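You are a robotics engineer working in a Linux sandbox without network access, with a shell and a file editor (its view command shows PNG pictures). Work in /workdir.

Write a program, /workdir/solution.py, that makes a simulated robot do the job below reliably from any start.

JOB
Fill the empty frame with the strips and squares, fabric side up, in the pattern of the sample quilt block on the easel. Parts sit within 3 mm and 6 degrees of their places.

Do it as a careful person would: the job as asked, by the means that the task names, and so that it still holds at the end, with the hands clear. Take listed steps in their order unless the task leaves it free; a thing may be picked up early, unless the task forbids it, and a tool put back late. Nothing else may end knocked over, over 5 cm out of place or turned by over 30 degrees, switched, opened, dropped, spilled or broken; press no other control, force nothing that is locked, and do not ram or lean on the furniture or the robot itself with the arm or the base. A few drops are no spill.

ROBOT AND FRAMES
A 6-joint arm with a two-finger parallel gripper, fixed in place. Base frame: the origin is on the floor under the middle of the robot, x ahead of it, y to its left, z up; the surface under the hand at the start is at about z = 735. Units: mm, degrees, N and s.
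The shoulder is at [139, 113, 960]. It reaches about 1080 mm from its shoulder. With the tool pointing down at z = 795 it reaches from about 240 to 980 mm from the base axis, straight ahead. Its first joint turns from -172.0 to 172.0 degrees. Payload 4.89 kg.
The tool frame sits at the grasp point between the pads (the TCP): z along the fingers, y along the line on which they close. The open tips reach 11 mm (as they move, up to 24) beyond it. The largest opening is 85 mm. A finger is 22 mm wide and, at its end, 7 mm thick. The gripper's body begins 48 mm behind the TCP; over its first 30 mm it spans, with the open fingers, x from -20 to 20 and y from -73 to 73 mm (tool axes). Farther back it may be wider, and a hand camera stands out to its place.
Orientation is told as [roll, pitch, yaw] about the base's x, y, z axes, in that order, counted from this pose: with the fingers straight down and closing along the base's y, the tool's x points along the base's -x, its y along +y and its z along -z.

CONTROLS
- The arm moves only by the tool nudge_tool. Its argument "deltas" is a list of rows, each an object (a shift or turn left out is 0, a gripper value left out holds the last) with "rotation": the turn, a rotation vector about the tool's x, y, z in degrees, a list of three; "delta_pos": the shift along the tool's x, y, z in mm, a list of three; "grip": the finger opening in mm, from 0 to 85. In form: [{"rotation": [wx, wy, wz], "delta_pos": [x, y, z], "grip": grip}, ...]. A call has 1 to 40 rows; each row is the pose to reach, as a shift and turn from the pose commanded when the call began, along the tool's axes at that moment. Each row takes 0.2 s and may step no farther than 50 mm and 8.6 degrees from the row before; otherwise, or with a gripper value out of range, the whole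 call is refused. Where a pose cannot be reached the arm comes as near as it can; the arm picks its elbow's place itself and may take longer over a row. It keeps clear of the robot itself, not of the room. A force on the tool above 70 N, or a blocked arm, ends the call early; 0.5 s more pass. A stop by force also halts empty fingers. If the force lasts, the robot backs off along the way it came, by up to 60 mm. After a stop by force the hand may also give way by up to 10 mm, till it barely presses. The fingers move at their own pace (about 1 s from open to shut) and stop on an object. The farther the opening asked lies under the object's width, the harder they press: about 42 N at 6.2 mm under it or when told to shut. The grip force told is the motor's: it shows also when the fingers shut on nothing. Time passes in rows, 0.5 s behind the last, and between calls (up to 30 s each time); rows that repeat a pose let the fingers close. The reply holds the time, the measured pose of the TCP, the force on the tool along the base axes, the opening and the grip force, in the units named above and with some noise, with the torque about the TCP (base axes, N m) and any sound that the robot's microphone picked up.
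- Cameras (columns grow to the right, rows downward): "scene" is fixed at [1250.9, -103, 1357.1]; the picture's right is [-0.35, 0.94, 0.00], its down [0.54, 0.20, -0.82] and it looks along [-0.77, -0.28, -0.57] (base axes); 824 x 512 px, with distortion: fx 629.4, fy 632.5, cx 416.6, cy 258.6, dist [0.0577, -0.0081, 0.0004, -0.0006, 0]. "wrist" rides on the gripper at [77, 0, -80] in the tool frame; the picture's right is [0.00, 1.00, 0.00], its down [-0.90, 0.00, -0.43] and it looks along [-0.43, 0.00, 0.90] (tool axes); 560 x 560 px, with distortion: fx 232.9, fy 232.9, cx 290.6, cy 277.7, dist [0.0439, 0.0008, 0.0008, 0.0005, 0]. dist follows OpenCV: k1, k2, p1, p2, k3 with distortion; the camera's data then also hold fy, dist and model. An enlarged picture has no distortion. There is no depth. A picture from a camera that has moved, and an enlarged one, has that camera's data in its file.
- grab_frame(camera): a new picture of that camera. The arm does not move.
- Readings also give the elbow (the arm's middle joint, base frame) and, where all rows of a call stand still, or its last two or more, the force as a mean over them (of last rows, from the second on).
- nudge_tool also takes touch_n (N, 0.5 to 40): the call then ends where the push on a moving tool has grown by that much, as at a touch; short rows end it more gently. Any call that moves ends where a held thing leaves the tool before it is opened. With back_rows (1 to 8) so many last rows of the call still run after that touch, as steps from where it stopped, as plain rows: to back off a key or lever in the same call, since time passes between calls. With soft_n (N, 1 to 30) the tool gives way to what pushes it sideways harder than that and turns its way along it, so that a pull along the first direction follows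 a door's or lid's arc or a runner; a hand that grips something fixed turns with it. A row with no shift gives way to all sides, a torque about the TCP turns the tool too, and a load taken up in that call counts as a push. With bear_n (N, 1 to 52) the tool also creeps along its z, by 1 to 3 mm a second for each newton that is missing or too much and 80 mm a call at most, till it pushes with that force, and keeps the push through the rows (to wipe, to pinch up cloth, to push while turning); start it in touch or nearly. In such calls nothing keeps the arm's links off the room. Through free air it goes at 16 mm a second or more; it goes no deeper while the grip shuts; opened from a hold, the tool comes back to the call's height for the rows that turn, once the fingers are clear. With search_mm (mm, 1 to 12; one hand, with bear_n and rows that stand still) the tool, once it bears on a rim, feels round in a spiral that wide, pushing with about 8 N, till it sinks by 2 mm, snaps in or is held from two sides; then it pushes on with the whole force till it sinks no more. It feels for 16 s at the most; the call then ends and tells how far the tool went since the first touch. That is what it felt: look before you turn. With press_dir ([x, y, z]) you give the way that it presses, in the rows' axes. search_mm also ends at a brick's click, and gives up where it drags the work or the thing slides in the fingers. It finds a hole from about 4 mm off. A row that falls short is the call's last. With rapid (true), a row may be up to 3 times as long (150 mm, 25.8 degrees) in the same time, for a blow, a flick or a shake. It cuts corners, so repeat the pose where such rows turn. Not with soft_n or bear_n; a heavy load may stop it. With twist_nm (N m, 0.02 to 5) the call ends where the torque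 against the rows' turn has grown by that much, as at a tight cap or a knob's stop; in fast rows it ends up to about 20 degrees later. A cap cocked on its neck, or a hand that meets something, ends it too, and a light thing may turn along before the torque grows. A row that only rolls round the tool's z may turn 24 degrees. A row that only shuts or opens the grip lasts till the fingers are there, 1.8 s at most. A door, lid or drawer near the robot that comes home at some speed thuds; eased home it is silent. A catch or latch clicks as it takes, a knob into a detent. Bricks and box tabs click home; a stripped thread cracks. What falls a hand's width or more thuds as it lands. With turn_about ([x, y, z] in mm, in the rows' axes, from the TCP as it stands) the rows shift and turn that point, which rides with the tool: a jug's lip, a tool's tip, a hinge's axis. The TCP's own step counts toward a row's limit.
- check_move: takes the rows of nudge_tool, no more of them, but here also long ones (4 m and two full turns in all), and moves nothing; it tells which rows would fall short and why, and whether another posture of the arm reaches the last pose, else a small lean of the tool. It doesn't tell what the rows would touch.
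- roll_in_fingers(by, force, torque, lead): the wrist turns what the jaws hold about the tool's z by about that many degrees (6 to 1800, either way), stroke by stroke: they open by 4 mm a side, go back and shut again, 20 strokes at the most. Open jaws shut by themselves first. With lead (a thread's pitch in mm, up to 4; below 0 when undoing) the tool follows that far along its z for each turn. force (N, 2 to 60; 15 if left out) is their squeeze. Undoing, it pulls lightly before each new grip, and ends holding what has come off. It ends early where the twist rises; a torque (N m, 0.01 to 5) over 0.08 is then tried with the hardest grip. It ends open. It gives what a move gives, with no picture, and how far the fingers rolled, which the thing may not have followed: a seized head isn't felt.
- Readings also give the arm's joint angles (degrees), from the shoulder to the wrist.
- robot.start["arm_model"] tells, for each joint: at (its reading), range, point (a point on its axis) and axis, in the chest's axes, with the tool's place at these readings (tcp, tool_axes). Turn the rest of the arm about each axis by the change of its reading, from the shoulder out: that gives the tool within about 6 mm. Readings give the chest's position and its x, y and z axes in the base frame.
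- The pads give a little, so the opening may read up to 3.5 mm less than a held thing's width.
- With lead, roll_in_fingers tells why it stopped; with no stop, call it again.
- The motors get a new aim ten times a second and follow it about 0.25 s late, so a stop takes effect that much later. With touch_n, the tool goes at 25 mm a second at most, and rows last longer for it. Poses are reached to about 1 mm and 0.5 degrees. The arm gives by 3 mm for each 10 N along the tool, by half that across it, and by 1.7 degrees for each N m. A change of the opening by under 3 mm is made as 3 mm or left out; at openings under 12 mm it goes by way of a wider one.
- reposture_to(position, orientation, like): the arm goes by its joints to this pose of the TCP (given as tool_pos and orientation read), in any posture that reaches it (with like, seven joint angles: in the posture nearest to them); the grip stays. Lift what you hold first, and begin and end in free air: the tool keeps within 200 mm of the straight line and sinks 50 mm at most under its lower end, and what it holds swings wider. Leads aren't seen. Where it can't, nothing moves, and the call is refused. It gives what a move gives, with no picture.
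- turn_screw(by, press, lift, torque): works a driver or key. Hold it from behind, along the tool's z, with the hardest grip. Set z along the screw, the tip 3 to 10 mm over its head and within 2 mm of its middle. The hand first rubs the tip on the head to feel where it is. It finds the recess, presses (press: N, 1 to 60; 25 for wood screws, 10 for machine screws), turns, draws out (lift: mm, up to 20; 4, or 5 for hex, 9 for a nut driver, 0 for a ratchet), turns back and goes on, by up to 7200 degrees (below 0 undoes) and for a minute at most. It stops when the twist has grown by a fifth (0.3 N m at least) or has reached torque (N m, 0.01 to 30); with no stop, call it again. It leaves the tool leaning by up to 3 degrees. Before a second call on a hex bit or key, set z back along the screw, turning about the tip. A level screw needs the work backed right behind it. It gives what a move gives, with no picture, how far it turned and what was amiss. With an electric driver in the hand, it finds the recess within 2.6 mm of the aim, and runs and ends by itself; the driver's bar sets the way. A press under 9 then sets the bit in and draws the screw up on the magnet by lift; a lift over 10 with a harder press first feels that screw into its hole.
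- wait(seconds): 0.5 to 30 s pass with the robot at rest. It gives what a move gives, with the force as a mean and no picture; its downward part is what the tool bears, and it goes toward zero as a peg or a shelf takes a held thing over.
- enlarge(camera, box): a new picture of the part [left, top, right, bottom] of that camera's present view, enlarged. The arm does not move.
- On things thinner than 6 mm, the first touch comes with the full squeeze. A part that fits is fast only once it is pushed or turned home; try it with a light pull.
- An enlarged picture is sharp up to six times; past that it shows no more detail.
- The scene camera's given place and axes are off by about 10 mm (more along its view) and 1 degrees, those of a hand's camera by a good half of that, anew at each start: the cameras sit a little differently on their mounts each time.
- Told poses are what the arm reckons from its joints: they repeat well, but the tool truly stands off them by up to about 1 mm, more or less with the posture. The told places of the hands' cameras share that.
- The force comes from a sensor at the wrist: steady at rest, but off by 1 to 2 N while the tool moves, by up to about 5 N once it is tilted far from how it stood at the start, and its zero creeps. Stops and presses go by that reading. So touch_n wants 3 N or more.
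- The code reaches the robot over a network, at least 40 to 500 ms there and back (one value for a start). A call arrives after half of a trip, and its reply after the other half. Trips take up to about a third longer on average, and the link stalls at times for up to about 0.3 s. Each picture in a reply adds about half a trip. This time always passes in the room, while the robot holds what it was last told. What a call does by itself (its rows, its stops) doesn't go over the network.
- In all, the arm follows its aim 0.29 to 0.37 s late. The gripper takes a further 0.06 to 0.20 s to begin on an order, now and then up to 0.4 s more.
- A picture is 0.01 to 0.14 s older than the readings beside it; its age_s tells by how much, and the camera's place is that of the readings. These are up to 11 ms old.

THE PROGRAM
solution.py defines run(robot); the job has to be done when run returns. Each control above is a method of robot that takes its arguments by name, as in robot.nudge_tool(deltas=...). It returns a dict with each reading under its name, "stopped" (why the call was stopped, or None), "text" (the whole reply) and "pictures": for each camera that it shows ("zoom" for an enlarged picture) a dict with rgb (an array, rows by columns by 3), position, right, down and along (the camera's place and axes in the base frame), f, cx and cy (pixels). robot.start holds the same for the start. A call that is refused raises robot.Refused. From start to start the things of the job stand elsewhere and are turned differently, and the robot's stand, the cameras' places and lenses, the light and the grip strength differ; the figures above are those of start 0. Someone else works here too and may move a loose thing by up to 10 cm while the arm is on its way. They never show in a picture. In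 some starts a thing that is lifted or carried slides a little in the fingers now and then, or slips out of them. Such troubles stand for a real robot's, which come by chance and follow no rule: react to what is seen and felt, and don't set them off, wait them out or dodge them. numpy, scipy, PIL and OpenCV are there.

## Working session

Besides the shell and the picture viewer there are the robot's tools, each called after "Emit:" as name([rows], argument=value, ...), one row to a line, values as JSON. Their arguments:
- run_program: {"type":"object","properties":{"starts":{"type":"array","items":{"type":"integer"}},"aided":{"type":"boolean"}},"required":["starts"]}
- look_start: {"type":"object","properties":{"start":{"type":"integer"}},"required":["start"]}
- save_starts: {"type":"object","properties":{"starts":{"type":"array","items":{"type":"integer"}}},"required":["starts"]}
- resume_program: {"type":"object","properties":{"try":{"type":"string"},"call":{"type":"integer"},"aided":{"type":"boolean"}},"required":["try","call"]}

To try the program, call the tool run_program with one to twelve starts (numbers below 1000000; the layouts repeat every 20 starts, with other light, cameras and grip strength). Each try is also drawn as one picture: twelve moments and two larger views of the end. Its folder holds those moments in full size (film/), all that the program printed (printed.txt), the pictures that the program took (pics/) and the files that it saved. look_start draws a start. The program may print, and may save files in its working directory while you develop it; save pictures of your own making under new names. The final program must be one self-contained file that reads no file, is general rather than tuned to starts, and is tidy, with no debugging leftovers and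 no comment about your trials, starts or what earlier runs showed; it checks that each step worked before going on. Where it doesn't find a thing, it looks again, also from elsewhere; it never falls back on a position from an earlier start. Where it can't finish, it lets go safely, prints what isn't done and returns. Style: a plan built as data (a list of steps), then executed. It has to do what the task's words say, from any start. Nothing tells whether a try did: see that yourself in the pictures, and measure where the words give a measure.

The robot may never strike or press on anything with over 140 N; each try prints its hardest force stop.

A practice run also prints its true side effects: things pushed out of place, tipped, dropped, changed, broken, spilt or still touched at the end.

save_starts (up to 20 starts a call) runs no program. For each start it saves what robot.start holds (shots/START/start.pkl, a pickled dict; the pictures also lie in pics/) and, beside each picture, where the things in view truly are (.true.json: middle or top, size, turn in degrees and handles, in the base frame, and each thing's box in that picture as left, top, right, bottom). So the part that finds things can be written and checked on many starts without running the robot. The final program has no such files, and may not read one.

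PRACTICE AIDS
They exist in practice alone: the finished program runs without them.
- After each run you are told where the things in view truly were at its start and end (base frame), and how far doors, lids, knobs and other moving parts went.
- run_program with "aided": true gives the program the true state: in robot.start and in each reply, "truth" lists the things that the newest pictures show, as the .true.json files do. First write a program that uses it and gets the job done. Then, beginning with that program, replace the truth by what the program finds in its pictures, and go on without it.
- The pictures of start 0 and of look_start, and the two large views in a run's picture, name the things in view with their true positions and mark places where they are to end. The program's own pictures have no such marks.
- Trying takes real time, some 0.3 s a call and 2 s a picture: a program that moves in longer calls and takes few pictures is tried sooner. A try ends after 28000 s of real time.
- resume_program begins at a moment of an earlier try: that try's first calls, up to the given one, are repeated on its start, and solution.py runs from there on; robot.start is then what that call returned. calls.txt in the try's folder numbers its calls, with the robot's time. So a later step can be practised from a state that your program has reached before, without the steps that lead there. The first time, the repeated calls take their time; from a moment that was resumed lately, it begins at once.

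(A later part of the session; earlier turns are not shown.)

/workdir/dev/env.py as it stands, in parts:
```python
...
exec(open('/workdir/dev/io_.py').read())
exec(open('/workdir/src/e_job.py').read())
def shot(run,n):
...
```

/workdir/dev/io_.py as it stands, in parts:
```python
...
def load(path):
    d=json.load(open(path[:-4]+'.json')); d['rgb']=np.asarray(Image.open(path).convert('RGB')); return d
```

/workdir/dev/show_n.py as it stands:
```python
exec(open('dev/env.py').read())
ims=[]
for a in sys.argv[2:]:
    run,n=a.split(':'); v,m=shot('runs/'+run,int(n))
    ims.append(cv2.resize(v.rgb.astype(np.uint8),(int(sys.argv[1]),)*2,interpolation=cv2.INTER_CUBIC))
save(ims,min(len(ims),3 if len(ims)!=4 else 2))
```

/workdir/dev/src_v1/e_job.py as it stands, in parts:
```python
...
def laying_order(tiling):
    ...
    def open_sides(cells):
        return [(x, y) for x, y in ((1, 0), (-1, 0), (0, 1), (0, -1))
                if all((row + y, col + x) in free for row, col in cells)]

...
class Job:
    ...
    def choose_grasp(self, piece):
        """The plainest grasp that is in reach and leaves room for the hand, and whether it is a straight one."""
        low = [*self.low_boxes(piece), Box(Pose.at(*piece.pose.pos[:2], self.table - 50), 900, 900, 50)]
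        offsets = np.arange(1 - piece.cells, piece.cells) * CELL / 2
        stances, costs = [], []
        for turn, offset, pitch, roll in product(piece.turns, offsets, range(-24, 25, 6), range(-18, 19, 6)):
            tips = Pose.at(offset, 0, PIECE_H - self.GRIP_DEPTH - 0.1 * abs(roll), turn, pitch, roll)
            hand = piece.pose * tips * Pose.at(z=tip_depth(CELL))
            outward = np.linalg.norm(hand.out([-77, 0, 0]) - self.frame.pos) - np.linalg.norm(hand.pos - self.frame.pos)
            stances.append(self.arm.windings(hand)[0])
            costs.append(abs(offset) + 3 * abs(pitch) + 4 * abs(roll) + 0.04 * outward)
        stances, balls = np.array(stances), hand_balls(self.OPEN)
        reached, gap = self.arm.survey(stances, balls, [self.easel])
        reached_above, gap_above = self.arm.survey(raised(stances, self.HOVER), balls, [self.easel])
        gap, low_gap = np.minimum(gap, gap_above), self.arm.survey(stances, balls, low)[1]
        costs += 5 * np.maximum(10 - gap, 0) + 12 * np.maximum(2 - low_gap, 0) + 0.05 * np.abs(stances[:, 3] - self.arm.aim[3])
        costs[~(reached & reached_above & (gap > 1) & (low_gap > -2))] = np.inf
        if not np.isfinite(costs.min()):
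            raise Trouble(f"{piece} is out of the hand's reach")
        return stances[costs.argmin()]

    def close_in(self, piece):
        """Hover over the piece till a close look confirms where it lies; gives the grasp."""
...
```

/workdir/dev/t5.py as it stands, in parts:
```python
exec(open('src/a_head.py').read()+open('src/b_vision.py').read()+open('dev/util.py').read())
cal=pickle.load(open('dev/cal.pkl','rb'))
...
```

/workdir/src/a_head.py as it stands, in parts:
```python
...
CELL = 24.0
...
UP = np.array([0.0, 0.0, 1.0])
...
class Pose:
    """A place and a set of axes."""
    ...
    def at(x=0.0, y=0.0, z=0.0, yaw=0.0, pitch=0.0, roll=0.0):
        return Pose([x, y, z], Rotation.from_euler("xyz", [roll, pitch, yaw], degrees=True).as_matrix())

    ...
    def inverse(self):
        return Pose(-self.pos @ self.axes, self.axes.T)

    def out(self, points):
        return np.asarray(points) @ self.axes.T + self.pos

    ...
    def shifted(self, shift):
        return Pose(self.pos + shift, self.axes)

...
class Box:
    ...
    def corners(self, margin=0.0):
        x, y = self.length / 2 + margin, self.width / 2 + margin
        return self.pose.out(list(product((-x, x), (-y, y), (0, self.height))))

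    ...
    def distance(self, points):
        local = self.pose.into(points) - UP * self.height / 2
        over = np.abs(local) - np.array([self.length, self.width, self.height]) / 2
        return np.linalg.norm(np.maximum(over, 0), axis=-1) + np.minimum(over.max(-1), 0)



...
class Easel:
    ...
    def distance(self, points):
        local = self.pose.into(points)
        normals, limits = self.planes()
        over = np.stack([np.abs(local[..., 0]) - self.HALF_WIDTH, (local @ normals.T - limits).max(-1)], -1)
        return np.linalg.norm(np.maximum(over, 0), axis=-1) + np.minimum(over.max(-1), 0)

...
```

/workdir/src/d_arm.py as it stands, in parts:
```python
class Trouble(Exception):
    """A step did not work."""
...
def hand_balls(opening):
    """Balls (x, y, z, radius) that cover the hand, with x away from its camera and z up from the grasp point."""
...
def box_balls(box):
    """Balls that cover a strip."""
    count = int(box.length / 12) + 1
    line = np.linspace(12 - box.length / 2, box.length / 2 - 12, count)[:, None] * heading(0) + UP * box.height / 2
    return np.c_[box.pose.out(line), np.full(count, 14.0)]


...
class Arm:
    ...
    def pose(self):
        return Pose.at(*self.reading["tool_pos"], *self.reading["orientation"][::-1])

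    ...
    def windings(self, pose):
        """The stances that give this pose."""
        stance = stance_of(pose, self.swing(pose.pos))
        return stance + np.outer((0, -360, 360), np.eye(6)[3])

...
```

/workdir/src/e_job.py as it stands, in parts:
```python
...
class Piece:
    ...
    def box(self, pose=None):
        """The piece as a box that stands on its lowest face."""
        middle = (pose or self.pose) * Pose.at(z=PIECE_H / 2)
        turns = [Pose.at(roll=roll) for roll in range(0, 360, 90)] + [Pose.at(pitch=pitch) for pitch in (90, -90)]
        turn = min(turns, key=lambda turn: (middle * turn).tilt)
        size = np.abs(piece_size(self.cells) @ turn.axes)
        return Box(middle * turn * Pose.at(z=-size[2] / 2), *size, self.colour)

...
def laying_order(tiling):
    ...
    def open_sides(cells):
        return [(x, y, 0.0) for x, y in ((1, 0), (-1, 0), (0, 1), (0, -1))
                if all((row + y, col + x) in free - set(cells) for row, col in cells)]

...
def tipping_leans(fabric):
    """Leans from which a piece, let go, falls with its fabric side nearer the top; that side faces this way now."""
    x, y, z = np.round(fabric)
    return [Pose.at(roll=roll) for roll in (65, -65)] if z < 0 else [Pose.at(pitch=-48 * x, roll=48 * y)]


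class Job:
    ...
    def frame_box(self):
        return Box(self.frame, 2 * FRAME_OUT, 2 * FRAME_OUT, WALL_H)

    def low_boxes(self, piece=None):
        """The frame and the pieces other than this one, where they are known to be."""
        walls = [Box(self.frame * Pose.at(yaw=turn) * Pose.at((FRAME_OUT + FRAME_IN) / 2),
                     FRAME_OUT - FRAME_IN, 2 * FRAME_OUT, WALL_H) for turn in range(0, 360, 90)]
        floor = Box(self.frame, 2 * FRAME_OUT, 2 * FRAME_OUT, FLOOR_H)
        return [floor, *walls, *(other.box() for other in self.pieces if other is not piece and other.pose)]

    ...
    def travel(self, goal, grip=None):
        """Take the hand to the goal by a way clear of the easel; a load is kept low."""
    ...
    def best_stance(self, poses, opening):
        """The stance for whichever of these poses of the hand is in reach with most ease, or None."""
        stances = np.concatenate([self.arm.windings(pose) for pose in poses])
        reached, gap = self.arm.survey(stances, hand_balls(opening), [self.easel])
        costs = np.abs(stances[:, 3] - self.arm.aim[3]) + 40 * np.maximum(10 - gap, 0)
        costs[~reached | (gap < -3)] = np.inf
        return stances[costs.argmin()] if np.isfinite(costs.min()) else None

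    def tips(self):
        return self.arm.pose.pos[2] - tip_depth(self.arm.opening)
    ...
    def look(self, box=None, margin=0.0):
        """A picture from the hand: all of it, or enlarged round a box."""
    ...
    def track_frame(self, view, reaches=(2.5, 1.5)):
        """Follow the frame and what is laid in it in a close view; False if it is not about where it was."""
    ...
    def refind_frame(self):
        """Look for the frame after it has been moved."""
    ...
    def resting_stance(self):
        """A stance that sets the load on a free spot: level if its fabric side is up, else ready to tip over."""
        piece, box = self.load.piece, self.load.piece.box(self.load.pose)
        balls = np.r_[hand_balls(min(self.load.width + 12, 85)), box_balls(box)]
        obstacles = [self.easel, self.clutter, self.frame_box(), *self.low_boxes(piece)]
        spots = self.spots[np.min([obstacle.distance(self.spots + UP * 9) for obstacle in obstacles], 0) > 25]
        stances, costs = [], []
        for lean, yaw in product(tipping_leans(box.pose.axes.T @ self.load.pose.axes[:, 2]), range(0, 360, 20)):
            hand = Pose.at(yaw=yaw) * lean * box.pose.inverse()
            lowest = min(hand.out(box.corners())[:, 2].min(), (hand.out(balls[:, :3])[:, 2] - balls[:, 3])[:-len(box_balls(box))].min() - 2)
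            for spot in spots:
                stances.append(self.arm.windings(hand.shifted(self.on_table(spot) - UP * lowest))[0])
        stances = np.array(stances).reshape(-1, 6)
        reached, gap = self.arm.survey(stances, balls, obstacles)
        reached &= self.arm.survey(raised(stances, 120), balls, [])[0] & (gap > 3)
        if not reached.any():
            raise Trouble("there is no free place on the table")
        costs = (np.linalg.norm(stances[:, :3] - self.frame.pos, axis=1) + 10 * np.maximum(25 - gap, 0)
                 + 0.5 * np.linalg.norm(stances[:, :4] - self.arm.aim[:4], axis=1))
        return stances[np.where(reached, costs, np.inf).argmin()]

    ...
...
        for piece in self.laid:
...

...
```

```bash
                    and self.choose_grasp(piece, piece.pose.shifted(way * distance))):
                piece.lose(box.pose.pos + way * distance)
                return self.push(foot, way, distance)
        piece.lose()
        raise Trouble(f"{piece} is out of the hand's reach")

    # Laying

    def slot_stance(self, pose):
        """The stance that brings the load to this pose, or to one that looks the same."""
        hands = [pose * Pose.at(yaw=turn) * self.load.pose.inverse() for turn in self.load.piece.turns]
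        stance = self.best_stance(hands, CELL + 7)
        if stance is None:
            raise Trouble(f"the hand has no room to lay {self.load.piece}")
        return stance

    def aim_at_slot(self, piece):
        """Bring the load over its slot, and measure it, the frame and the laid pieces in one picture."""
        for _ in range(4):
            over = self.frame * piece.slot.shifted(piece.room * self.EASE + UP * (self.CARRY_H - FLOOR_H))
            self.travel(self.slot_stance(over))
            view, hand = self.look(self.frame_box(), 12), self.arm.pose
            fit = fit_shape([view], piece.shape(), hand * self.load.pose,
                            (1, 0.3, 0.2, 0.2, 0.1, 0), (2, 1.5), self.other_boxes(piece))
            if not (self.holding() and fit.whole):
                raise Trouble(f"{piece} has slipped")
            self.load.pose = hand.inverse() * fit.pose
            if self.track_frame(view):
                return self.measure_laid(view)
            self.refind_frame()
        raise Trouble("the frame does not stay in place")

    def insert(self, piece):
        """Rock the load into its slot, a little off the side that it is to lie against, and let it go."""
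        self.aim_at_slot(piece)
        slot = self.frame * piece.slot
        seat = self.slot_stance(slot)
        seat[4:] = np.where(np.abs(seat[4:]) < 2, 0, seat[4:])
        seat[:3] += slot.pos - (Pose.at(*seat) * self.load.pose).pos
        under_fingers = Pose.at(*seat).out([(0, y, -tip_depth(CELL) - 2) for y in (-17, 17)])
        beside = any(other.box().distance(under_fingers).min() < 2 for other in self.laid)
        lowest = self.table + (FLOOR_H + PIECE_H if beside else WALL_H) + 1.5
        drop = max(lowest + tip_depth(CELL) - seat[2], 0.8)
        room = self.frame.axes @ piece.room
        tight = [axis for axis in self.frame.axes.T[:2] if abs(axis @ room) < 0.5]
        self.arm.settle(raised(shifted(seat, room * self.EASE), PIECE_H + 3))
        aim, way = raised(self.arm.aim, seat[2] - self.arm.pose.pos[2]), []
        for entry in (PIECE_H, WALL_H - FLOOR_H):
            if entry > drop + 4:
                sways = [axis * sign * self.SWAY for sign in (1, -1) for axis in tight] * (4 // len(tight))
                way += [raised(shifted(aim, sway), entry - depth)
                        for sway, depth in zip(sways, np.linspace(0.5, 4.5, len(sways)))]
        self.arm.move(*way, raised(aim, drop), step=1.4, touch=16)
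        if not self.holding() or self.arm.pose.pos[2] > seat[2] + drop + 3:
            raise Trouble(f"{piece} did not go into its slot")
        self.release()
        piece.pose = slot.shifted(room * self.EASE)

    def by_slot(self, piece):
        """Whether the piece lies on the frame's floor, fabric up, where a push brings it home."""
        x, y, z = self.frame.into(piece.pose.pos) - piece.slot.pos
        along, turn = np.array([x, y, 0]) @ piece.room, (self.frame * piece.slot).yaw - piece.pose.yaw
        return (piece.pose.tilt < 5 and abs(z) < 3 and abs(wrap(turn, piece.turns.step)) < 8 and along < 14
                and np.linalg.norm(np.array([x, y, 0]) - piece.room * max(along, 0)) < 3)

    def press(self, piece):
        """Press the piece down with shut fingers, and feel whether it lies on the floor of the frame."""
        top = self.table + FLOOR_H + PIECE_H
        self.rise(FLOOR_H + 2 * PIECE_H + 2)
        above = Pose.at(*piece.pose.pos[:2], top + PIECE_H + 2 + tip_depth(0), piece.pose.yaw)
        stance = self.best_stance([above * Pose.at(yaw=turn) for turn in range(0, 360, 90)], CELL)
        if stance is None:
            raise Trouble(f"the hand has no room to press {piece}")
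        self.travel(stance)
        self.arm.grip(0)
        self.feel_down(top - 6, 10)
        proud = self.tips() - top
        self.arm.go(raised(self.arm.aim, 10))
        if abs(proud) > 2:
            piece.lose()
            raise Trouble(f"{piece} does not lie flat")
        piece.laid = True
        return proud

    def open_side(self, piece):
        """The middles of the cells' lengths along which a laid piece borders on free room, in the frame's axes."""
        cells = piece.slot.out(np.outer(np.arange(piece.cells) - (piece.cells - 1) / 2, heading(0)) * CELL)
        covered = [other.box(other.slot).distance(cells + piece.room * CELL + UP) < 0 for other in self.laid]
        return cells[~np.any(covered, axis=0)] + piece.room * CELL / 2

    def gap_behind(self, piece):
        """How far the open side of a laid piece stands out into the free room."""
        pose = self.frame.inverse() * piece.pose
        pose = pose * Pose.at(yaw=piece.turns.step * round((piece.slot.yaw - pose.yaw) / piece.turns.step))
        points = self.open_side(piece)
        return np.max((pose.out(piece.slot.into(points)) - points) @ piece.room, initial=-1.0)

    def measure_laid(self, view):
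        for piece in self.laid:
            if len(self.open_side(piece)):
                piece.pose = fit_shape([view], piece.shape(), piece.pose, (3, 3, 0, 2, 0, 0), (3, 1.5),
                                       self.other_boxes(piece)).pose

    def look_at_block(self):
        """Measure the frame and the laid pieces from where the hand is or, failing that, from higher up."""
        self.rise(75)
        self.arm.grip(85)
        view = self.look(self.frame_box(), 12)
        if not self.track_frame(view, (4, 2.5, 1.5)):
            self.refind_frame()
        else:
            self.measure_laid(view)

    def snug_up(self):
        """Push the laid pieces against what lies behind them, so that the next one has its full room."""
        for _ in range(3):
            piece = max(self.laid, key=self.gap_behind)
            gap = self.gap_behind(piece)
            if gap < self.SNUG:
                return
            room = self.frame.axes @ piece.room
            self.push(self.frame.out(self.open_side(piece).mean(0)) + room * gap, -room, gap + 2)
            piece.pose = self.frame * piece.slot
            self.look_at_block()

    def lay(self, piece):
        """Bring the piece from wherever it lies into its slot; an awkward hold is mended by way of the table."""
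        for _ in range(6):
            if piece.laid:
                return self.snug_up()
            self.make_out(piece)
            grasp = self.choose_grasp(piece)
            if self.by_slot(piece):
                self.press(piece)
            elif grasp is None:
                self.shove(piece)
            else:
                self.take(piece, grasp)
                if self.load.straight:
                    self.insert(piece)
                    self.press(piece)
                else:
                    self.set_aside()
        raise Trouble(f"{piece} could not be set straight")

    def check_block(self):
        """Look at the whole block, and lay anew what does not show its fabric in its place."""
        views = self.look_closely(self.frame_box())
        if not any([self.track_frame(view, (4, 2.5, 1.5)) for view in views]):
            self.refind_frame()
            raise Trouble("the frame had been moved")
        wrong = [piece for piece in self.pieces
                 if not has_colour(views, self.frame * piece.slot, piece.colour, piece.cells)
                 or print_share(views, self.frame * piece.slot, piece.cells) <= PRINTED]
        for piece in wrong:
            piece.lose()
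        for piece in wrong:
            self.lay(piece)
        if wrong:
            raise Trouble("pieces had to be laid anew")

    def recover(self):
        """Get the hand free and empty after a step that failed."""
        if self.holding():
            self.rise(self.CARRY_H + PIECE_H)
        if self.holding():
            self.set_aside()
        if self.load:
            self.load.piece.lose(self.arm.pose.pos)
            self.load = None
        if self.arm.opening > 3:
            self.arm.grip(min(self.arm.opening + 7, 85))
        self.rise(80)

    def withdraw(self):
        self.recover()
        self.rise(200)


def carry_out(job, plan, tries):
    """Do the steps in their order; gives the steps that are left when one has failed too often."""
    for index, (name, action, *arguments) in enumerate(plan):
        for attempt in range(tries):
            try:
                if attempt:
                    job.recover()
                action(*arguments)
                break
            except (Trouble, job.robot.Refused) as trouble:
                print(f"{name}: {trouble}")
        else:
            return [step[0] for step in plan[index:]]
    return []


def run(robot):
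    job = Job(robot)
    left = carry_out(job, [("measure the frame", job.measure_frame),
                           ("read the sample", job.study_sample),
                           ("find the pieces", job.map_table)], 3)
    left = left or carry_out(job, [*((f"lay {piece}", job.lay, piece) for piece in job.pieces),
                                   ("check the block", job.check_block)], 8)
    left += carry_out(job, [("withdraw", job.withdraw)], 3)
    print("Not done: " + "; ".join(left) if left else "The block is laid.")
E
sed -i 's/^TABLE_Z = 735.0/TABLE_Z = 735.0\nFINGER = 7.0/' src/a_head.py
python3 - <<'E'
s=open('/workdir/dev/hook.py').read()
a=s.index('_wrap("measure_frame"'); b=s.index('_run = run')
s=s[:a]+'''_wrap("measure_frame", lambda s, r: f"table {s.table:.1f} mount {s.mount} frame {stance_of(s.frame, 0)}")
_wrap("study_sample", lambda s, r: f"easel {stance_of(s.easel.pose, 0)}")
_wrap("map_table", lambda s, r: "missing " + str([str(p) for p in s.pieces if not p.pose]))
_wrap("take", lambda s, r: f"in hand {stance_of(s.load.pose, 0)} w {s.load.width}")
_wrap("aim_at_slot", lambda s, r: f"in hand {stance_of(s.load.pose, 0)} gaps {np.array([s.gap_behind(p) for p in s.laid])}")
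_wrap("look_at_block", lambda s, r: f"gaps {np.array([s.gap_behind(p) for p in s.laid])}")
_wrap("press", lambda s, r: f"proud {r:.2f}")
_wrap("study", lambda s, r: f"{r} " + str([stance_of(p.pose, 0) for p in s.pieces if p.pose and not p.laid][:1]))
for _n in ("insert", "set_aside", "refind_frame", "push", "shove", "look_round", "recover", "lay", "check_block"): _wrap(_n)
_ps = print_share
def print_share(views, *a):
    r = _ps(views, *a)
    if len(views) == 1: _log(f"  print {r:.3f}")
    return r
'''+s[b:]
s=s.replace('''r.get("mean force", r["ft_force"]), "op"''','''r.get("mean force", r["ft_force"]), "M", r["moment"], "op"''')
s=s.replace("if len(views) <= 2 and","if len(views) <= 1 and")
open('/workdir/dev/hook.py','w').write(s)
for f in ('/workdir/dev/util.py',):
    s=open(f).read().replace('for mid,d,n,h in','for _,mid,d,n,h in'); open(f,'w').write(s)
s=open('/workdir/dev/env.py').read().replace("None,p and Pose(*p),l)","None,p and Pose(*p),None,l)"); open('/workdir/dev/env.py','w').write(s)
E
./build.sh hook; python3 -m pyflakes solution.py 2>&1 | head
```

```text
python3.13: No module named pyflakes
```

```bash
cd /workdir && cat > dev/sub.py <<'E'
def sub(path,old,new,count=1):
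    path='/workdir/'+path; s=open(path).read(); assert old in s,(path,old[:70]); open(path,'w').write(s.replace(old,new,count))
def between(path,a,b,new):
    path='/workdir/'+path; s=open(path).read(); i=s.index(a); j=s.index(b,i); open(path,'w').write(s[:i]+new+s[j:])
A,B,C,D,J='src/a_head.py','src/b_vision.py','src/c_search.py','src/d_arm.py','src/e_job.py'
E
python3 - <<'E'
exec(open('/workdir/dev/sub.py').read())
sub(J,"in free - set(cells) for row","in free for row")
between(J,"    def look_at_block","    def snug_up",'''    def look_at_block(self):
        """Measure the frame and the laid pieces from close above."""
        for _ in range(3):
            hands = [self.frame * Pose.at(yaw=turn) * Pose.at(15, 0, 110) for turn in range(0, 360, 90)]
            self.travel(self.best_stance(hands, 85), grip=85)
            view = self.look(self.frame_box(), 12)
            if self.track_frame(view, (4, 2.5, 1.5)):
                return self.measure_laid(view)
            self.refind_frame()
        raise Trouble("the frame does not stay in place")

''')
sub(J,'''in reach with most ease, or None."""''','''in reach with most ease."""''')
sub(J,'''        return stances[costs.argmin()] if np.isfinite(costs.min()) else None

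    def tips''','''        if not np.isfinite(costs.min()):
            raise Trouble("the hand has no room there")
        return stances[costs.argmin()]

    def tips''')
sub(J,'''        if stance is None:
            raise Trouble("the hand has no room to push")
''','')
sub(J,'''        stance = self.best_stance(hands, CELL + 7)
        if stance is None:
            raise Trouble(f"the hand has no room to lay {self.load.piece}")
        return stance
''','''        return self.best_stance(hands, CELL + 7)
''')
sub(J,'''        stance = self.best_stance([above * Pose.at(yaw=turn) for turn in range(0, 360, 90)], CELL)
        if stance is None:
            raise Trouble(f"the hand has no room to press {piece}")
        self.travel(stance)
''','''        self.travel(self.best_stance([above * Pose.at(yaw=turn) for turn in range(0, 360, 90)], CELL))
''')
between(J,"        balls = np.r_[hand_balls(min(self.load.width + 12","        stances = np.array(stances).reshape",'''        balls = hand_balls(self.load.width + 12)
        obstacles = [self.easel, self.clutter, self.frame_box(), *self.low_boxes(piece)]
        spots = self.spots[np.min([obstacle.distance(self.spots + UP * 9) for obstacle in obstacles], 0) > 25]
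        stances = []
        for lean, yaw in product(tipping_leans(box.pose.axes.T @ self.load.pose.axes[:, 2]), range(0, 360, 20)):
            hand = Pose.at(yaw=yaw) * lean * box.pose.inverse()
            lowest = min(*hand.out(box.corners())[:, 2], *(hand.out(balls[:, :3])[:, 2] - balls[:, 3] - 1))
            stances += [self.arm.windings(hand.shifted(spot - UP * lowest))[0] for spot in spots]
        balls = np.r_[balls, box_balls(box)]
''')
E
./build.sh hook
```

```text
(no output)
```

Emit:
run_program(starts=[21,23,26], aided=true)

```text
start 21: the program ran to its end; ended at 385 s after 206 calls; force stops 0; side effects: none; picture: runs/013_start21/film.png
truly, at the start (base frame, mm): empty frame middle [351.0, -484.0, 744.0], turned 2.0 degrees; red square middle [161.0, -477.0, 744.0], turned -73.0 degrees; white square middle [588.0, -579.0, 744.0], turned 24.0 degrees; yellow short strip middle [443.0, -320.0, 744.0], turned -95.0 degrees; teal short strip middle [640.0, -629.0, 744.0], turned -83.0 degrees; blue short strip middle [655.0, -403.0, 744.0], turned 5.0 degrees; pink short strip middle [580.0, -651.0, 744.0], turned -69.0 degrees; orange strip middle [504.0, -380.0, 744.0], turned -177.0 degrees; green strip middle [289.0, -348.0, 744.0], turned 11.0 degrees; purple long strip middle [387.0, -635.0, 744.0], turned 14.0 degrees; yellow long strip middle [152.0, -344.0, 744.0], turned -86.0 degrees; pink long strip middle [533.0, -465.0, 744.0], turned -170.0 degrees; quilt block sample middle [396.0, -775.0, 830.0], turned -178.0 degrees
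truly, at the end (base frame, mm): empty frame middle [345.0, -484.0, 744.0], turned 2.0 degrees; red square middle [161.0, -477.0, 744.0], turned -73.0 degrees; white square middle [588.0, -579.0, 744.0], turned 24.0 degrees; yellow short strip middle [443.0, -320.0, 744.0], turned -95.0 degrees; teal short strip middle [640.0, -629.0, 744.0], turned -83.0 degrees; blue short strip middle [655.0, -403.0, 744.0], turned 5.0 degrees; pink short strip middle [580.0, -651.0, 744.0], turned -69.0 degrees; orange strip middle [504.0, -380.0, 744.0], turned -177.0 degrees; green strip middle [289.0, -348.0, 744.0], turned 11.0 degrees; purple long strip middle [387.0, -635.0, 744.0], turned 14.0 degrees; yellow long strip middle [359.0, -541.0, 755.0], turned -178.0 degrees; pink long strip middle [284.0, -487.0, 755.0], turned 92.0 degrees; quilt block sample middle [396.0, -775.0, 830.0], turned -178.0 degrees; lantern roof middle [740.0, -615.0, 761.0], turned -176.0 degrees
lay the pink strip of 6 cells: the arm was stopped: stopped in row 6: the held thing left the tool; 
lay the pink strip of 6 cells: the fingers met something beside what they were to push
lay the pink strip of 6 cells: the fingers met something beside what they were to push
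lay the pink strip of 6 cells: the fingers met something beside what they were to push
lay the pink strip of 6 cells: the fingers met something beside what they were to push
lay the yellow strip of 5 cells: the yellow strip of 5 cells has slipped
lay the yellow strip of 5 cells: the yellow strip of 5 cells has slipped
lay the yellow strip of 5 cells: the fingers met something beside what they were to push
lay the yellow strip of 5 cells: the fingers met something beside what they were to push
lay the yellow strip of 5 cells: the fingers met something beside what they were to push
lay the yellow strip of 5 cells: the fingers met something beside what they were to push
lay the yellow strip of 5 cells: the fingers met something beside what they were to push
lay the yellow strip of 5 cells: the fingers met something beside what they were to push
Not done: lay the yellow strip of 5 cells; lay the purple strip of 5 cells; lay the green strip of 4

start 23: the program ran to its end; ended at 244 s after 108 calls; force stops 0; side effects: none; picture: runs/013_start23/film.png
truly, at the start (base frame, mm): empty frame middle [472.0, -541.0, 744.0], turned 175.0 degrees; red square middle [229.0, -744.0, 744.0], turned -53.0 degrees; white square middle [652.0, -708.0, 744.0], turned -32.0 degrees; yellow short strip middle [323.0, -530.0, 744.0], turned -22.0 degrees; teal short strip middle [682.0, -407.0, 744.0], turned 52.0 degrees; blue short strip middle [679.0, -501.0, 744.0], turned 25.0 degrees; pink short strip middle [617.0, -651.0, 744.0], turned -159.0 degrees; orange strip middle [420.0, -389.0, 744.0], turned 178.0 degrees; green strip middle [310.0, -393.0, 744.0], turned -145.0 degrees; purple long strip middle [293.0, -629.0, 744.0], turned -172.0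 degrees; yellow long strip middle [218.0, -508.0, 744.0], turned 65.0 degrees; pink long strip middle [720.0, -568.0, 744.0], turned 175.0 degrees
truly, at the end (base frame, mm): empty frame middle [466.0, -540.0, 744.0], turned 175.0 degrees; red square middle [229.0, -744.0, 744.0], turned -53.0 degrees; white square middle [652.0, -708.0, 744.0], turned -32.0 degrees; yellow short strip middle [323.0, -530.0, 744.0], turned -22.0 degrees; teal short strip middle [682.0, -407.0, 744.0], turned 52.0 degrees; blue short strip middle [679.0, -501.0, 744.0], turned 25.0 degrees; pink short strip middle [617.0, -651.0, 744.0], turned -159.0 degrees; orange strip middle [420.0, -389.0, 744.0], turned 178.0 degrees; green strip middle [310.0, -393.0, 744.0], turned -145.0 degrees; purple long strip middle [293.0, -629.0, 744.0], turned -172.0 degrees; yellow long strip middle [473.0, -599.0, 755.0], turned -5.0 degrees; pink long strip middle [406.0, -535.0, 755.0], turned -95.0 degrees; quilt block sample middle [444.0, -799.0, 830.0], turned -161.0 degrees; lantern roof middle [790.0, -665.0, 761.0], turned -176.0 degrees; battery tea light middle [830.0, -485.0, 753.0], turned -180.0 degrees
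lay the yellow strip of 5 cells: the fingers met something beside what they were to push
lay the yellow strip of 5 cells: the fingers met something beside what they were to push
lay the yellow strip of 5 cells: the fingers met something beside what they were to push
lay the yellow strip of 5 cells: the fingers met something beside what they were to push
lay the yellow strip of 5 cells: the fingers met something beside what they were to push
lay the yellow strip of 5 cells: the fingers met something beside what they were to push
lay the yellow strip of 5 cells: the fingers met something beside what they were to push
lay the yellow strip of 5 cells: the fingers met something beside what they were to push
Not done: lay the yellow strip of 5 cells; lay the purple strip of 5 cells; lay the green strip of 4

start 26: the program ran to its end; ended at 170 s after 79 calls; force stops 0; side effects: none; picture: runs/013_start26/film.png
truly, at the start (base frame, mm): empty frame middle [377.0, 469.0, 744.0], turned -5.0 degrees; red square middle [500.0, 327.0, 744.0], turned -94.0 degrees; white square middle [387.0, 313.0, 744.0], turned -63.0 degrees; yellow short strip middle [523.0, 552.0, 744.0], turned 175.0 degrees; teal short strip middle [185.0, 416.0, 744.0], turned -44.0 degrees; blue short strip middle [269.0, 333.0, 744.0], turned -174.0 degrees; pink short strip middle [284.0, 794.0, 744.0], turned -33.0 degrees; orange strip middle [137.0, 590.0, 744.0], turned -64.0 degrees; green strip middle [537.0, 420.0, 744.0], turned 177.0 degrees; purple long strip middle [515.0, 702.0, 744.0], turned 35.0 degrees; yellow long strip middle [620.0, 482.0, 744.0], turned -91.0 degrees; pink long strip middle [160.0, 499.0, 744.0], turned 9.0 degrees; quilt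 block sample middle [344.0, 660.0, 830.0], turned 2.0 degrees
truly, at the end (base frame, mm): empty frame middle [377.0, 469.0, 744.0], turned -5.0 degrees; red square middle [500.0, 327.0, 744.0], turned -94.0 degrees; white square middle [387.0, 313.0, 744.0], turned -63.0 degrees; yellow short strip middle [523.0, 552.0, 744.0], turned 175.0 degrees; teal short strip middle [185.0, 416.0, 744.0], turned -44.0 degrees; blue short strip middle [269.0, 333.0, 744.0], turned -174.0 degrees; pink short strip middle [284.0, 794.0, 744.0], turned -33.0 degrees; orange strip middle [137.0, 590.0, 744.0], turned -64.0 degrees; green strip middle [537.0, 420.0, 744.0], turned 177.0 degrees; purple long strip middle [515.0, 702.0, 744.0], turned 35.0 degrees; yellow long strip middle [620.0, 482.0, 744.0], turned -91.0 degrees; pink long strip middle [435.0, 465.0, 755.0], turned -95.0 degrees; quilt block sample middle [344.0, 660.0, 830.0], turned 2.0 degrees
lay the pink strip of 6 cells: the fingers met something beside what they were to push
lay the pink strip of 6 cells: the fingers met something beside what they were to push
lay the pink strip of 6 cells: the fingers met something beside what they were to push
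lay the pink strip of 6 cells: the fingers met something beside what they were to push
lay the pink strip of 6 cells: the fingers met something beside what they were to push
lay the pink strip of 6 cells: the fingers met something beside what they were to push
lay the pink strip of 6 cells: the fingers met something beside what they were to push
lay the pink strip of 6 cells: the fingers met something beside what they were to push
Not done: lay the pink strip of 6 cells; lay the yellow strip of 5 cells; lay the purple strip of 5
```

```bash
cd /workdir && awk '/> press the pink strip of 6/,0' runs/013_start23/log.txt | cut -c1-165 | head -62; grep -n -B3 -A3 "has slipped" runs/013_start21/log.txt | cut -c1-165; grep -B3 -A8 "held thing" runs/013_start21/log.txt | cut -c1-165 | head -24
```

```text
> press the pink strip of 6 cells
   #41 t104 n4  [413.3, -536.1, 806.9] [0.2, 0.1, -94.4] F [-0.4, 0.2, -0.3] M [-0.03, -0.06, 0.01] op 30.7 0.2  
   #42 t105 n2  [413.4, -536.1, 807.7] [0.2, 0.1, -94.4] F [0.1, 0.0, -0.5] M [-0.02, 0.01, 0.01] op 30.7 0.1  
   #43 t107 n3  [413.5, -535.5, 807.8] [0.2, 0.1, -94.4] F [0.11, 0.11, -0.19] M [-0.01, 0.01, 0.01] op 0.0 21.9  
   #44 t112 n19 T [413.5, -535.7, 787.5] [0.2, 0.1, -94.4] F [0.2, 0.6, 1.8] M [-0.09, 0.03, 0.02] op 0.0 21.2 stopped in row 18: the force on the tool changed by as
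   #45 t113 n2  [413.5, -535.7, 797.2] [0.2, 0.1, -94.4] F [-0.2, 0.4, -0.1] M [-0.05, -0.04, 0.01] op 0.0 21.0  
< press proud 0.00 cpu 0.0
> push
   #46 t115 n2  [436.0, -537.0, 797.7] [0.2, 0.1, -94.4] F [-0.2, 0.1, 0.2] M [-0.01, -0.02, 0.0] op 0.0 21.2  
   #47 t116 n2  [435.7, -537.3, 792.9] [0.2, 0.1, -94.4] F [0.3, 0.2, 0.6] M [-0.01, 0.04, 0.02] op 0.0 21.4  
   #48 t119 n9 T [436.2, -537.4, 773.0] [0.2, 0.1, -94.4] F [0.0, 0.6, 0.6] M [-0.07, 0.0, 0.01] op 0.0 21.8  
   #49 t121 n6 T [429.4, -536.7, 773.4] [0.2, 0.1, -94.4] F [2.3, 0.3, 0.3] M [-0.06, 0.06, 0.0] op 0.0 21.6  
   #50 t124 n8  [431.6, -536.8, 832.8] [0.2, 0.1, -94.4] F [0.3, 0.2, 0.4] M [-0.01, 0.05, -0.01] op 0.0 21.4  
> look_at_block
   #51 t125 n3  [470.4, -555.0, 843.8] [0.0, 0.2, -94.4] F [0.3, 0.5, 0.2] M [-0.08, 0.03, 0.02] op 77.1 0.1  
  fit#52 None d [-2.35 -0.65  0.   -0.41  0.    0.  ] [22 31  0 39] [32 31 32 40] 0.47 LOST
> refind_frame
   #53 t128 n5  [471.4, -540.2, 974.2] [0.1, -0.2, -64.1] F [-0.1, 0.0, -0.4] M [0.0, -0.03, -0.01] op 84.7 0.0  
  fit#54 None d [-3.41 -0.73  0.    1.06  0.    0.  ] [13 37 40 40] [40 40 40 40] 0.88 
   #55 t131 n5  [464.3, -553.7, 844.4] [0.0, 0.3, -94.8] F [0.1, -0.1, 0.4] M [0.01, 0.02, 0.03] op 84.7 0.1  
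  fit#56 None d [-0.34  0.15  0.   -0.01  0.    0.  ] [33 35 33 40] [33 35 33 40] 1.0 
  fit#56 pink d [ 0.53 -0.19  0.   -0.05  0.    0.  ] [ 8 40  8 33] [ 8 40  8 33] 1.0 
< look_at_block gaps [-0.14] cpu 0.7
> lay the yellow strip of 5 cells
   #57 t134 n8  [217.9, -507.8, 823.0] [0.0, -0.2, -115.2] F [0.0, 0.4, 0.6] M [-0.05, -0.01, 0.0] op 36.5 0.0  
  fit#58 yellow d [0.6  0.68 0.   0.01 0.   0.  ] [ 8 40  8 40] [ 8 40  8 40] 1.0 
  print 0.262
> take the yellow strip of 5 cells
   #59 t137 n4  [217.8, -506.8, 782.1] [-0.1, -0.2, -115.2] F [0.0, 0.2, 0.9] M [0.01, -0.02, 0.02] op 36.5 0.1  
   #60 t139 n8 T [217.7, -507.1, 768.6] [-0.1, -0.2, -115.2] F [-0.1, 0.4, 0.6] M [-0.05, -0.03, 0.02] op 36.5 0.0  
   #61 t141 n3  [217.8, -507.1, 768.6] [-0.1, -0.2, -115.2] F [0.04, 0.51, 0.61] M [-0.06, 0.0, 0.02] op 24.1 26.1  
   #62 t143 n5  [217.8, -506.8, 808.4] [-0.1, -0.2, -115.2] F [0.1, 0.4, -0.7] M [-0.05, 0.0, 0.01] op 24.1 26.0  
< take in hand [   0.25    0.    -34.4  -180.     -0.2    -0.  ] w 24.0 cpu 0.0
> insert the yellow strip of 5 cells
> aim_at_slot the yellow strip of 5 cells
   #63 t147 n15  [473.1, -597.6, 808.5] [0.0, 0.1, 175.1] F [-0.4, 0.1, 0.0] M [-0.03, -0.06, 0.01] op 24.1 25.7  
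  fit#64 yellow d [ 0.01 -0.03 -0.07  0.07  0.    0.  ] [ 8 28  0 30] [ 8 31  0 31] 0.94 
  fit#64 None d [-0.38  0.45  0.    0.05  0.    0.  ] [ 1 18 40 35] [ 1 18 40 35] 0.91 unsound
  fit#64 pink d [0.45 0.23 0.   0.16 0.   0.  ] [0 0 1 2] [8 1 1 2] 0.25 LOST
< aim_at_slot in hand [   0.24    0.03  -34.47 -179.93   -0.2    -0.  ] gaps [0.15] cpu 0.1
   #65 t149 n2  [472.9, -598.0, 800.9] [0.0, 0.1, 175.1] F [0.3, 0.4, -0.3] M [-0.05, 0.03, 0.01] op 24.1 25.6  
   #66 t158 n40 T [473.3, -598.3, 780.7] [0.0, 0.1, 175.1] F [0.1, 0.3, -0.3] M [-0.04, 0.03, 0.02] op 24.1 26.0  
   #67 t160 n3  [473.3, -598.3, 780.7] [0.0, 0.1, 175.1] F [0.21, 0.42, 0.02] M [-0.06, -0.02, 0.02] op 30.7 0.0  
> press the yellow strip of 5 cells
   #68 t162 n4  [473.4, -598.2, 806.3] [0.0, 0.1, 175.1] F [-0.1, 0.5, 0.0] M [-0.07, -0.01, 0.0] op 30.7 0.0  
   #69 t163 n2  [472.8, -599.0, 807.7] [0.0, 0.1, 175.1] F [0.0, 1.0, 0.0] M [-0.15, 0.0, -0.01] op 30.7 0.0  
   #70 t165 n3  [472.8, -599.1, 807.8] [0.0, 0.1, 175.1] F [0.19, 0.69, 0.02] M [-0.11, 0.06, 0.0] op 0.0 21.4  
   #71 t170 n19 T [472.8, -598.4, 787.5] [0.0, 0.1, 175.1] F [-0.2, 0.6, 1.2] M [-0.1, -0.04, 0.02] op 0.0 17.4 stopped in row 19: the force on the tool changed by a
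   #72 t171 n2  [472.9, -598.4, 797.5] [0.0, 0.1, 175.1] F [-0.4, 0.8, -0.4] M [-0.11, -0.06, -0.01] op 0.0 21.3  
< press proud 0.00 cpu 0.0
> push
   #73 t173 n2  [474.4, -576.8, 798.1] [0.0, 0.1, 175.1] F [-0.7, 0.4, 0.0] M [-0.08, -0.11, 0.01] op 0.0 22.1  
   #74 t174 n2  [474.7, -575.7, 792.7] [0.0, 0.1, 175.1] F [-0.7, 0.6, 0.7] M [-0.06, -0.11, 0.01] op 0.0 22.1  
   #75 t176 n2  [474.4, -576.9, 792.9] [0.0, 0.1, 175.1] F [-0.1, 0.3, 0.8] M [-0.04, -0.01, 0.01] op 0.0 21.4  
   #76 t178 n9 T [474.8, -577.2, 781.7] [0.0, 0.1, 175.1] F [-0.1, -0.1, 0.4] M [-0.01, -0.01, 0.01] op 0.0 21.4 stopped in row 7: the force on the tool changed by a
!! lay the yellow strip of 5 cells: the fingers met something beside what they were to push
> recover
   #77 t180 n6  [474.8, -576.6, 838.6] [0.0, 0.1, 175.1] F [-0.1, -0.1, 0.0] M [0.03, -0.01, -0.01] op 0.0 21.7  
> lay the yellow strip of 5 cells
> push
   #78 t181 n2  [474.8, -576.6, 838.5] [0.0, 0.1, 175.1] F [0.0, 0.0, -0.1] M [0.02, 0.0, -0.01] op 0.0 21.2  
   #79 t184 n7  [474.9, -576.5, 792.8] [0.0, 0.1, 175.1] F [-0.3, 0.4, 0.7] M [-0.06, -0.04, 0.02] op 0.0 21.5  
159-> aim_at_slot the yellow strip of 5 cells
160-   #120 t239 n14  [358.2, -541.8, 808.8] [0.1, 0.0, -177.9] F [-0.4, -0.2, -1.0] M [0.01, -0.03, 0.0] op 24.0 26.3  
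161-  fit#121 yellow d [ 0.19 -0.16 -0.42 -0.02  0.   -0.  ] [ 8 31  0 14] [ 8 31  8 30] 0.69 unsound
162:!! lay the yellow strip of 5 cells: the yellow strip of 5 cells has slipped
163-> recover
164-   #122 t240 n2  [357.8, -541.7, 816.8] [0.0, 0.0, -177.8] F [-0.6, -0.3, -0.5] M [0.02, -0.05, 0.0] op 24.0 25.8  
165-> set_aside
--
185-> aim_at_slot the yellow strip of 5 cells
186-   #137 t269 n9  [359.0, -541.5, 808.8] [0.4, -0.3, -177.9] F [-0.3, -0.3, -0.6] M [0.04, -0.01, 0.0] op 24.0 25.8  
187-  fit#138 yellow d [ 0.77  0.12 -0.38  0.01  0.   -0.  ] [ 8 30  0  0] [ 8 30  8 31] 0.49 unsound
188:!! lay the yellow strip of 5 cells: the yellow strip of 5 cells has slipped
189-> recover
190-   #139 t270 n2  [359.3, -541.1, 816.4] [0.3, 0.2, -177.9] F [-0.9, -0.3, -0.8] M [0.03, -0.13, -0.01] op 24.0 26.5  
191-> set_aside
< take in hand [ -0.18   0.   -33.4   -0.     0.1    0.  ] w 24.0 cpu 0.0
> insert the pink strip of 6 cells
> aim_at_slot the pink strip of 6 cells
   #36 t75 n14  [433.7, -473.1, 808.3] [0.0, -0.3, -30.0] F [-0.1, -0.3, -0.7] M [0.05, 0.0, 0.0] op 16.7 0.1 stopped in row 6: the held thing left the tool; the com
!! lay the pink strip of 6 cells: the arm was stopped: stopped in row 6: the held thing left the tool; the commanded pose is now the measured one
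> recover
   #37 t76 n3  [433.5, -473.2, 808.4] [0.0, -0.3, -30.1] F [-0.27, -0.1, -0.52] M [0.02, -0.04, 0.01] op 24.0 0.1  
   #38 t78 n4  [433.9, -473.0, 838.7] [0.0, -0.3, -30.1] F [-0.5, 0.0, -0.7] M [-0.03, -0.04, 0.0] op 24.0 0.0  
> lay the pink strip of 6 cells
> look_round
   #39 t81 n12  [432.6, -472.2, 1049.4] [-0.5, -0.2, 55.7] F [-0.7, 0.1, -0.4] M [-0.02, -0.08, -0.01] op 85.1 0.0  
   #41 t85 n16  [432.7, -472.1, 1049.5] [0.1, -0.4, -64.3] F [-0.3, -0.1, -0.6] M [0.02, -0.02, 0.01] op 85.1 0.1  
   #43 t89 n17  [432.5, -472.2, 1049.5] [0.1, 0.3, 175.9] F [-0.6, 0.1, -0.3] M [-0.03, -0.07, 0.0] op 85.1 0.0  
```

```bash
cd /workdir && for s in 21 23 26; do echo $s; awk '/> push/{p=1} /> look_at|> recover/{p=0} p&&/ T /' runs/013_start$s/log.txt | cut -c1-118 | head -9; done; python3 dev/show_n.py 780 013_start21:121 013_start23:52
```

```text
21
   #75 t158 n9 T [316.0, -484.8, 781.3] [0.1, -0.1, -87.9] F [-0.1, 0.4, -0.4] M [-0.05, -0.01, 0.0] op 0.0 34.5 stopp
   #80 t166 n9 T [316.1, -485.7, 781.0] [0.1, -0.1, -87.4] F [-0.3, -0.1, -0.8] M [-0.01, -0.01, 0.01] op 0.0 34.8 sto
   #84 t174 n9 T [315.5, -485.6, 780.8] [0.1, -0.1, -87.4] F [-0.3, 0.0, -0.1] M [-0.01, -0.02, 0.0] op 0.0 34.3 stopp
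   #90 t184 n9 T [315.5, -484.8, 777.2] [0.1, -0.1, -87.9] F [-0.7, -0.5, -0.2] M [0.06, -0.09, 0.02] op 0.0 34.8 stop
   #97 t195 n9 T [315.5, -485.3, 773.6] [0.1, -0.1, -87.9] F [-0.5, -0.2, -0.1] M [0.0, -0.05, 0.01] op 0.0 34.7  
   #98 t197 n6 T [308.9, -485.6, 773.3] [0.1, -0.1, -87.9] F [1.6, 1.0, 0.0] M [0.05, -0.05, 0.01] op 0.0 34.7  
   #169 t327 n9 T [358.3, -519.2, 781.6] [0.2, 0.2, -177.8] F [-0.7, 0.4, 0.5] M [-0.02, -0.09, 0.02] op 0.0 35.0 stop
   #174 t335 n9 T [358.5, -519.2, 781.6] [0.2, 0.2, -177.8] F [-0.5, 0.3, 0.3] M [-0.03, -0.06, 0.03] op 0.0 34.7 stop
   #182 t347 n9 T [358.3, -519.7, 781.8] [0.2, 0.2, -177.8] F [-1.1, 0.2, 0.3] M [-0.05, -0.13, 0.01] op 0.0 34.8 stop
23
   #48 t119 n9 T [436.2, -537.4, 773.0] [0.2, 0.1, -94.4] F [0.0, 0.6, 0.6] M [-0.07, 0.0, 0.01] op 0.0 21.8  
   #49 t121 n6 T [429.4, -536.7, 773.4] [0.2, 0.1, -94.4] F [2.3, 0.3, 0.3] M [-0.06, 0.06, 0.0] op 0.0 21.6  
   #76 t178 n9 T [474.8, -577.2, 781.7] [0.0, 0.1, 175.1] F [-0.1, -0.1, 0.4] M [-0.01, -0.01, 0.01] op 0.0 21.4 stopp
   #80 t186 n9 T [474.8, -577.0, 781.6] [0.0, 0.1, 175.1] F [0.3, 0.6, 0.5] M [-0.09, 0.03, 0.03] op 0.0 22.3 stopped 
   #84 t194 n9 T [474.9, -576.9, 781.7] [0.0, 0.1, 175.1] F [-0.5, 0.3, 1.0] M [-0.08, -0.08, 0.01] op 0.0 21.4 stoppe
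   #88 t202 n9 T [474.7, -576.5, 781.2] [0.0, 0.1, 175.1] F [-0.5, 0.8, 0.5] M [-0.1, -0.09, 0.02] op 0.0 21.6 stopped
   #92 t211 n9 T [474.6, -576.3, 781.2] [0.0, 0.1, 175.1] F [-0.3, 0.7, 0.2] M [-0.09, -0.05, 0.03] op 0.0 21.1 stoppe
   #96 t219 n9 T [475.2, -576.8, 781.5] [0.0, 0.1, 175.1] F [-0.4, 0.9, 0.7] M [-0.14, -0.08, 0.02] op 0.0 20.9 stoppe
   #102 t230 n9 T [474.2, -576.0, 780.8] [0.0, 0.1, 175.1] F [-0.6, 1.5, 1.0] M [-0.13, -0.09, 0.01] op 0.0 21.7 stopp
26
   #49 t111 n9 T [412.7, 466.3, 781.1] [-0.1, 0.2, 85.4] F [-0.1, -0.3, 0.8] M [0.05, -0.02, 0.01] op 0.0 16.3 stopped
   #53 t119 n9 T [412.8, 466.3, 781.1] [-0.1, 0.2, 85.4] F [-0.2, 0.2, 0.5] M [-0.03, -0.03, 0.02] op 0.0 16.3 stopped
   #57 t126 n9 T [413.1, 465.6, 781.6] [-0.1, 0.2, 85.4] F [0.4, -0.2, 0.8] M [0.02, 0.05, 0.03] op 0.0 15.9 stopped i
   #61 t134 n9 T [413.1, 466.0, 781.7] [-0.1, 0.2, 85.4] F [-0.1, -0.8, 1.1] M [0.1, 0.01, 0.03] op 0.0 16.6 stopped i
   #65 t142 n9 T [413.2, 466.1, 781.7] [-0.1, 0.2, 85.4] F [0.0, 0.2, 0.3] M [-0.03, -0.01, 0.03] op 0.0 16.5 stopped 
   #69 t149 n9 T [413.1, 466.0, 781.6] [-0.1, 0.2, 85.4] F [-0.9, -0.6, 1.0] M [0.07, -0.12, 0.02] op 0.0 16.3 stopped
   #73 t157 n9 T [413.1, 466.3, 781.3] [-0.1, 0.2, 85.4] F [-0.1, -0.5, 1.3] M [0.07, -0.03, 0.03] op 0.0 16.3 stopped
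   #77 t164 n9 T [413.1, 466.6, 781.0] [-0.1, 0.2, 85.4] F [-0.3, 0.0, 1.0] M [-0.03, -0.06, 0.02] op 0.0 16.2 stopped
```

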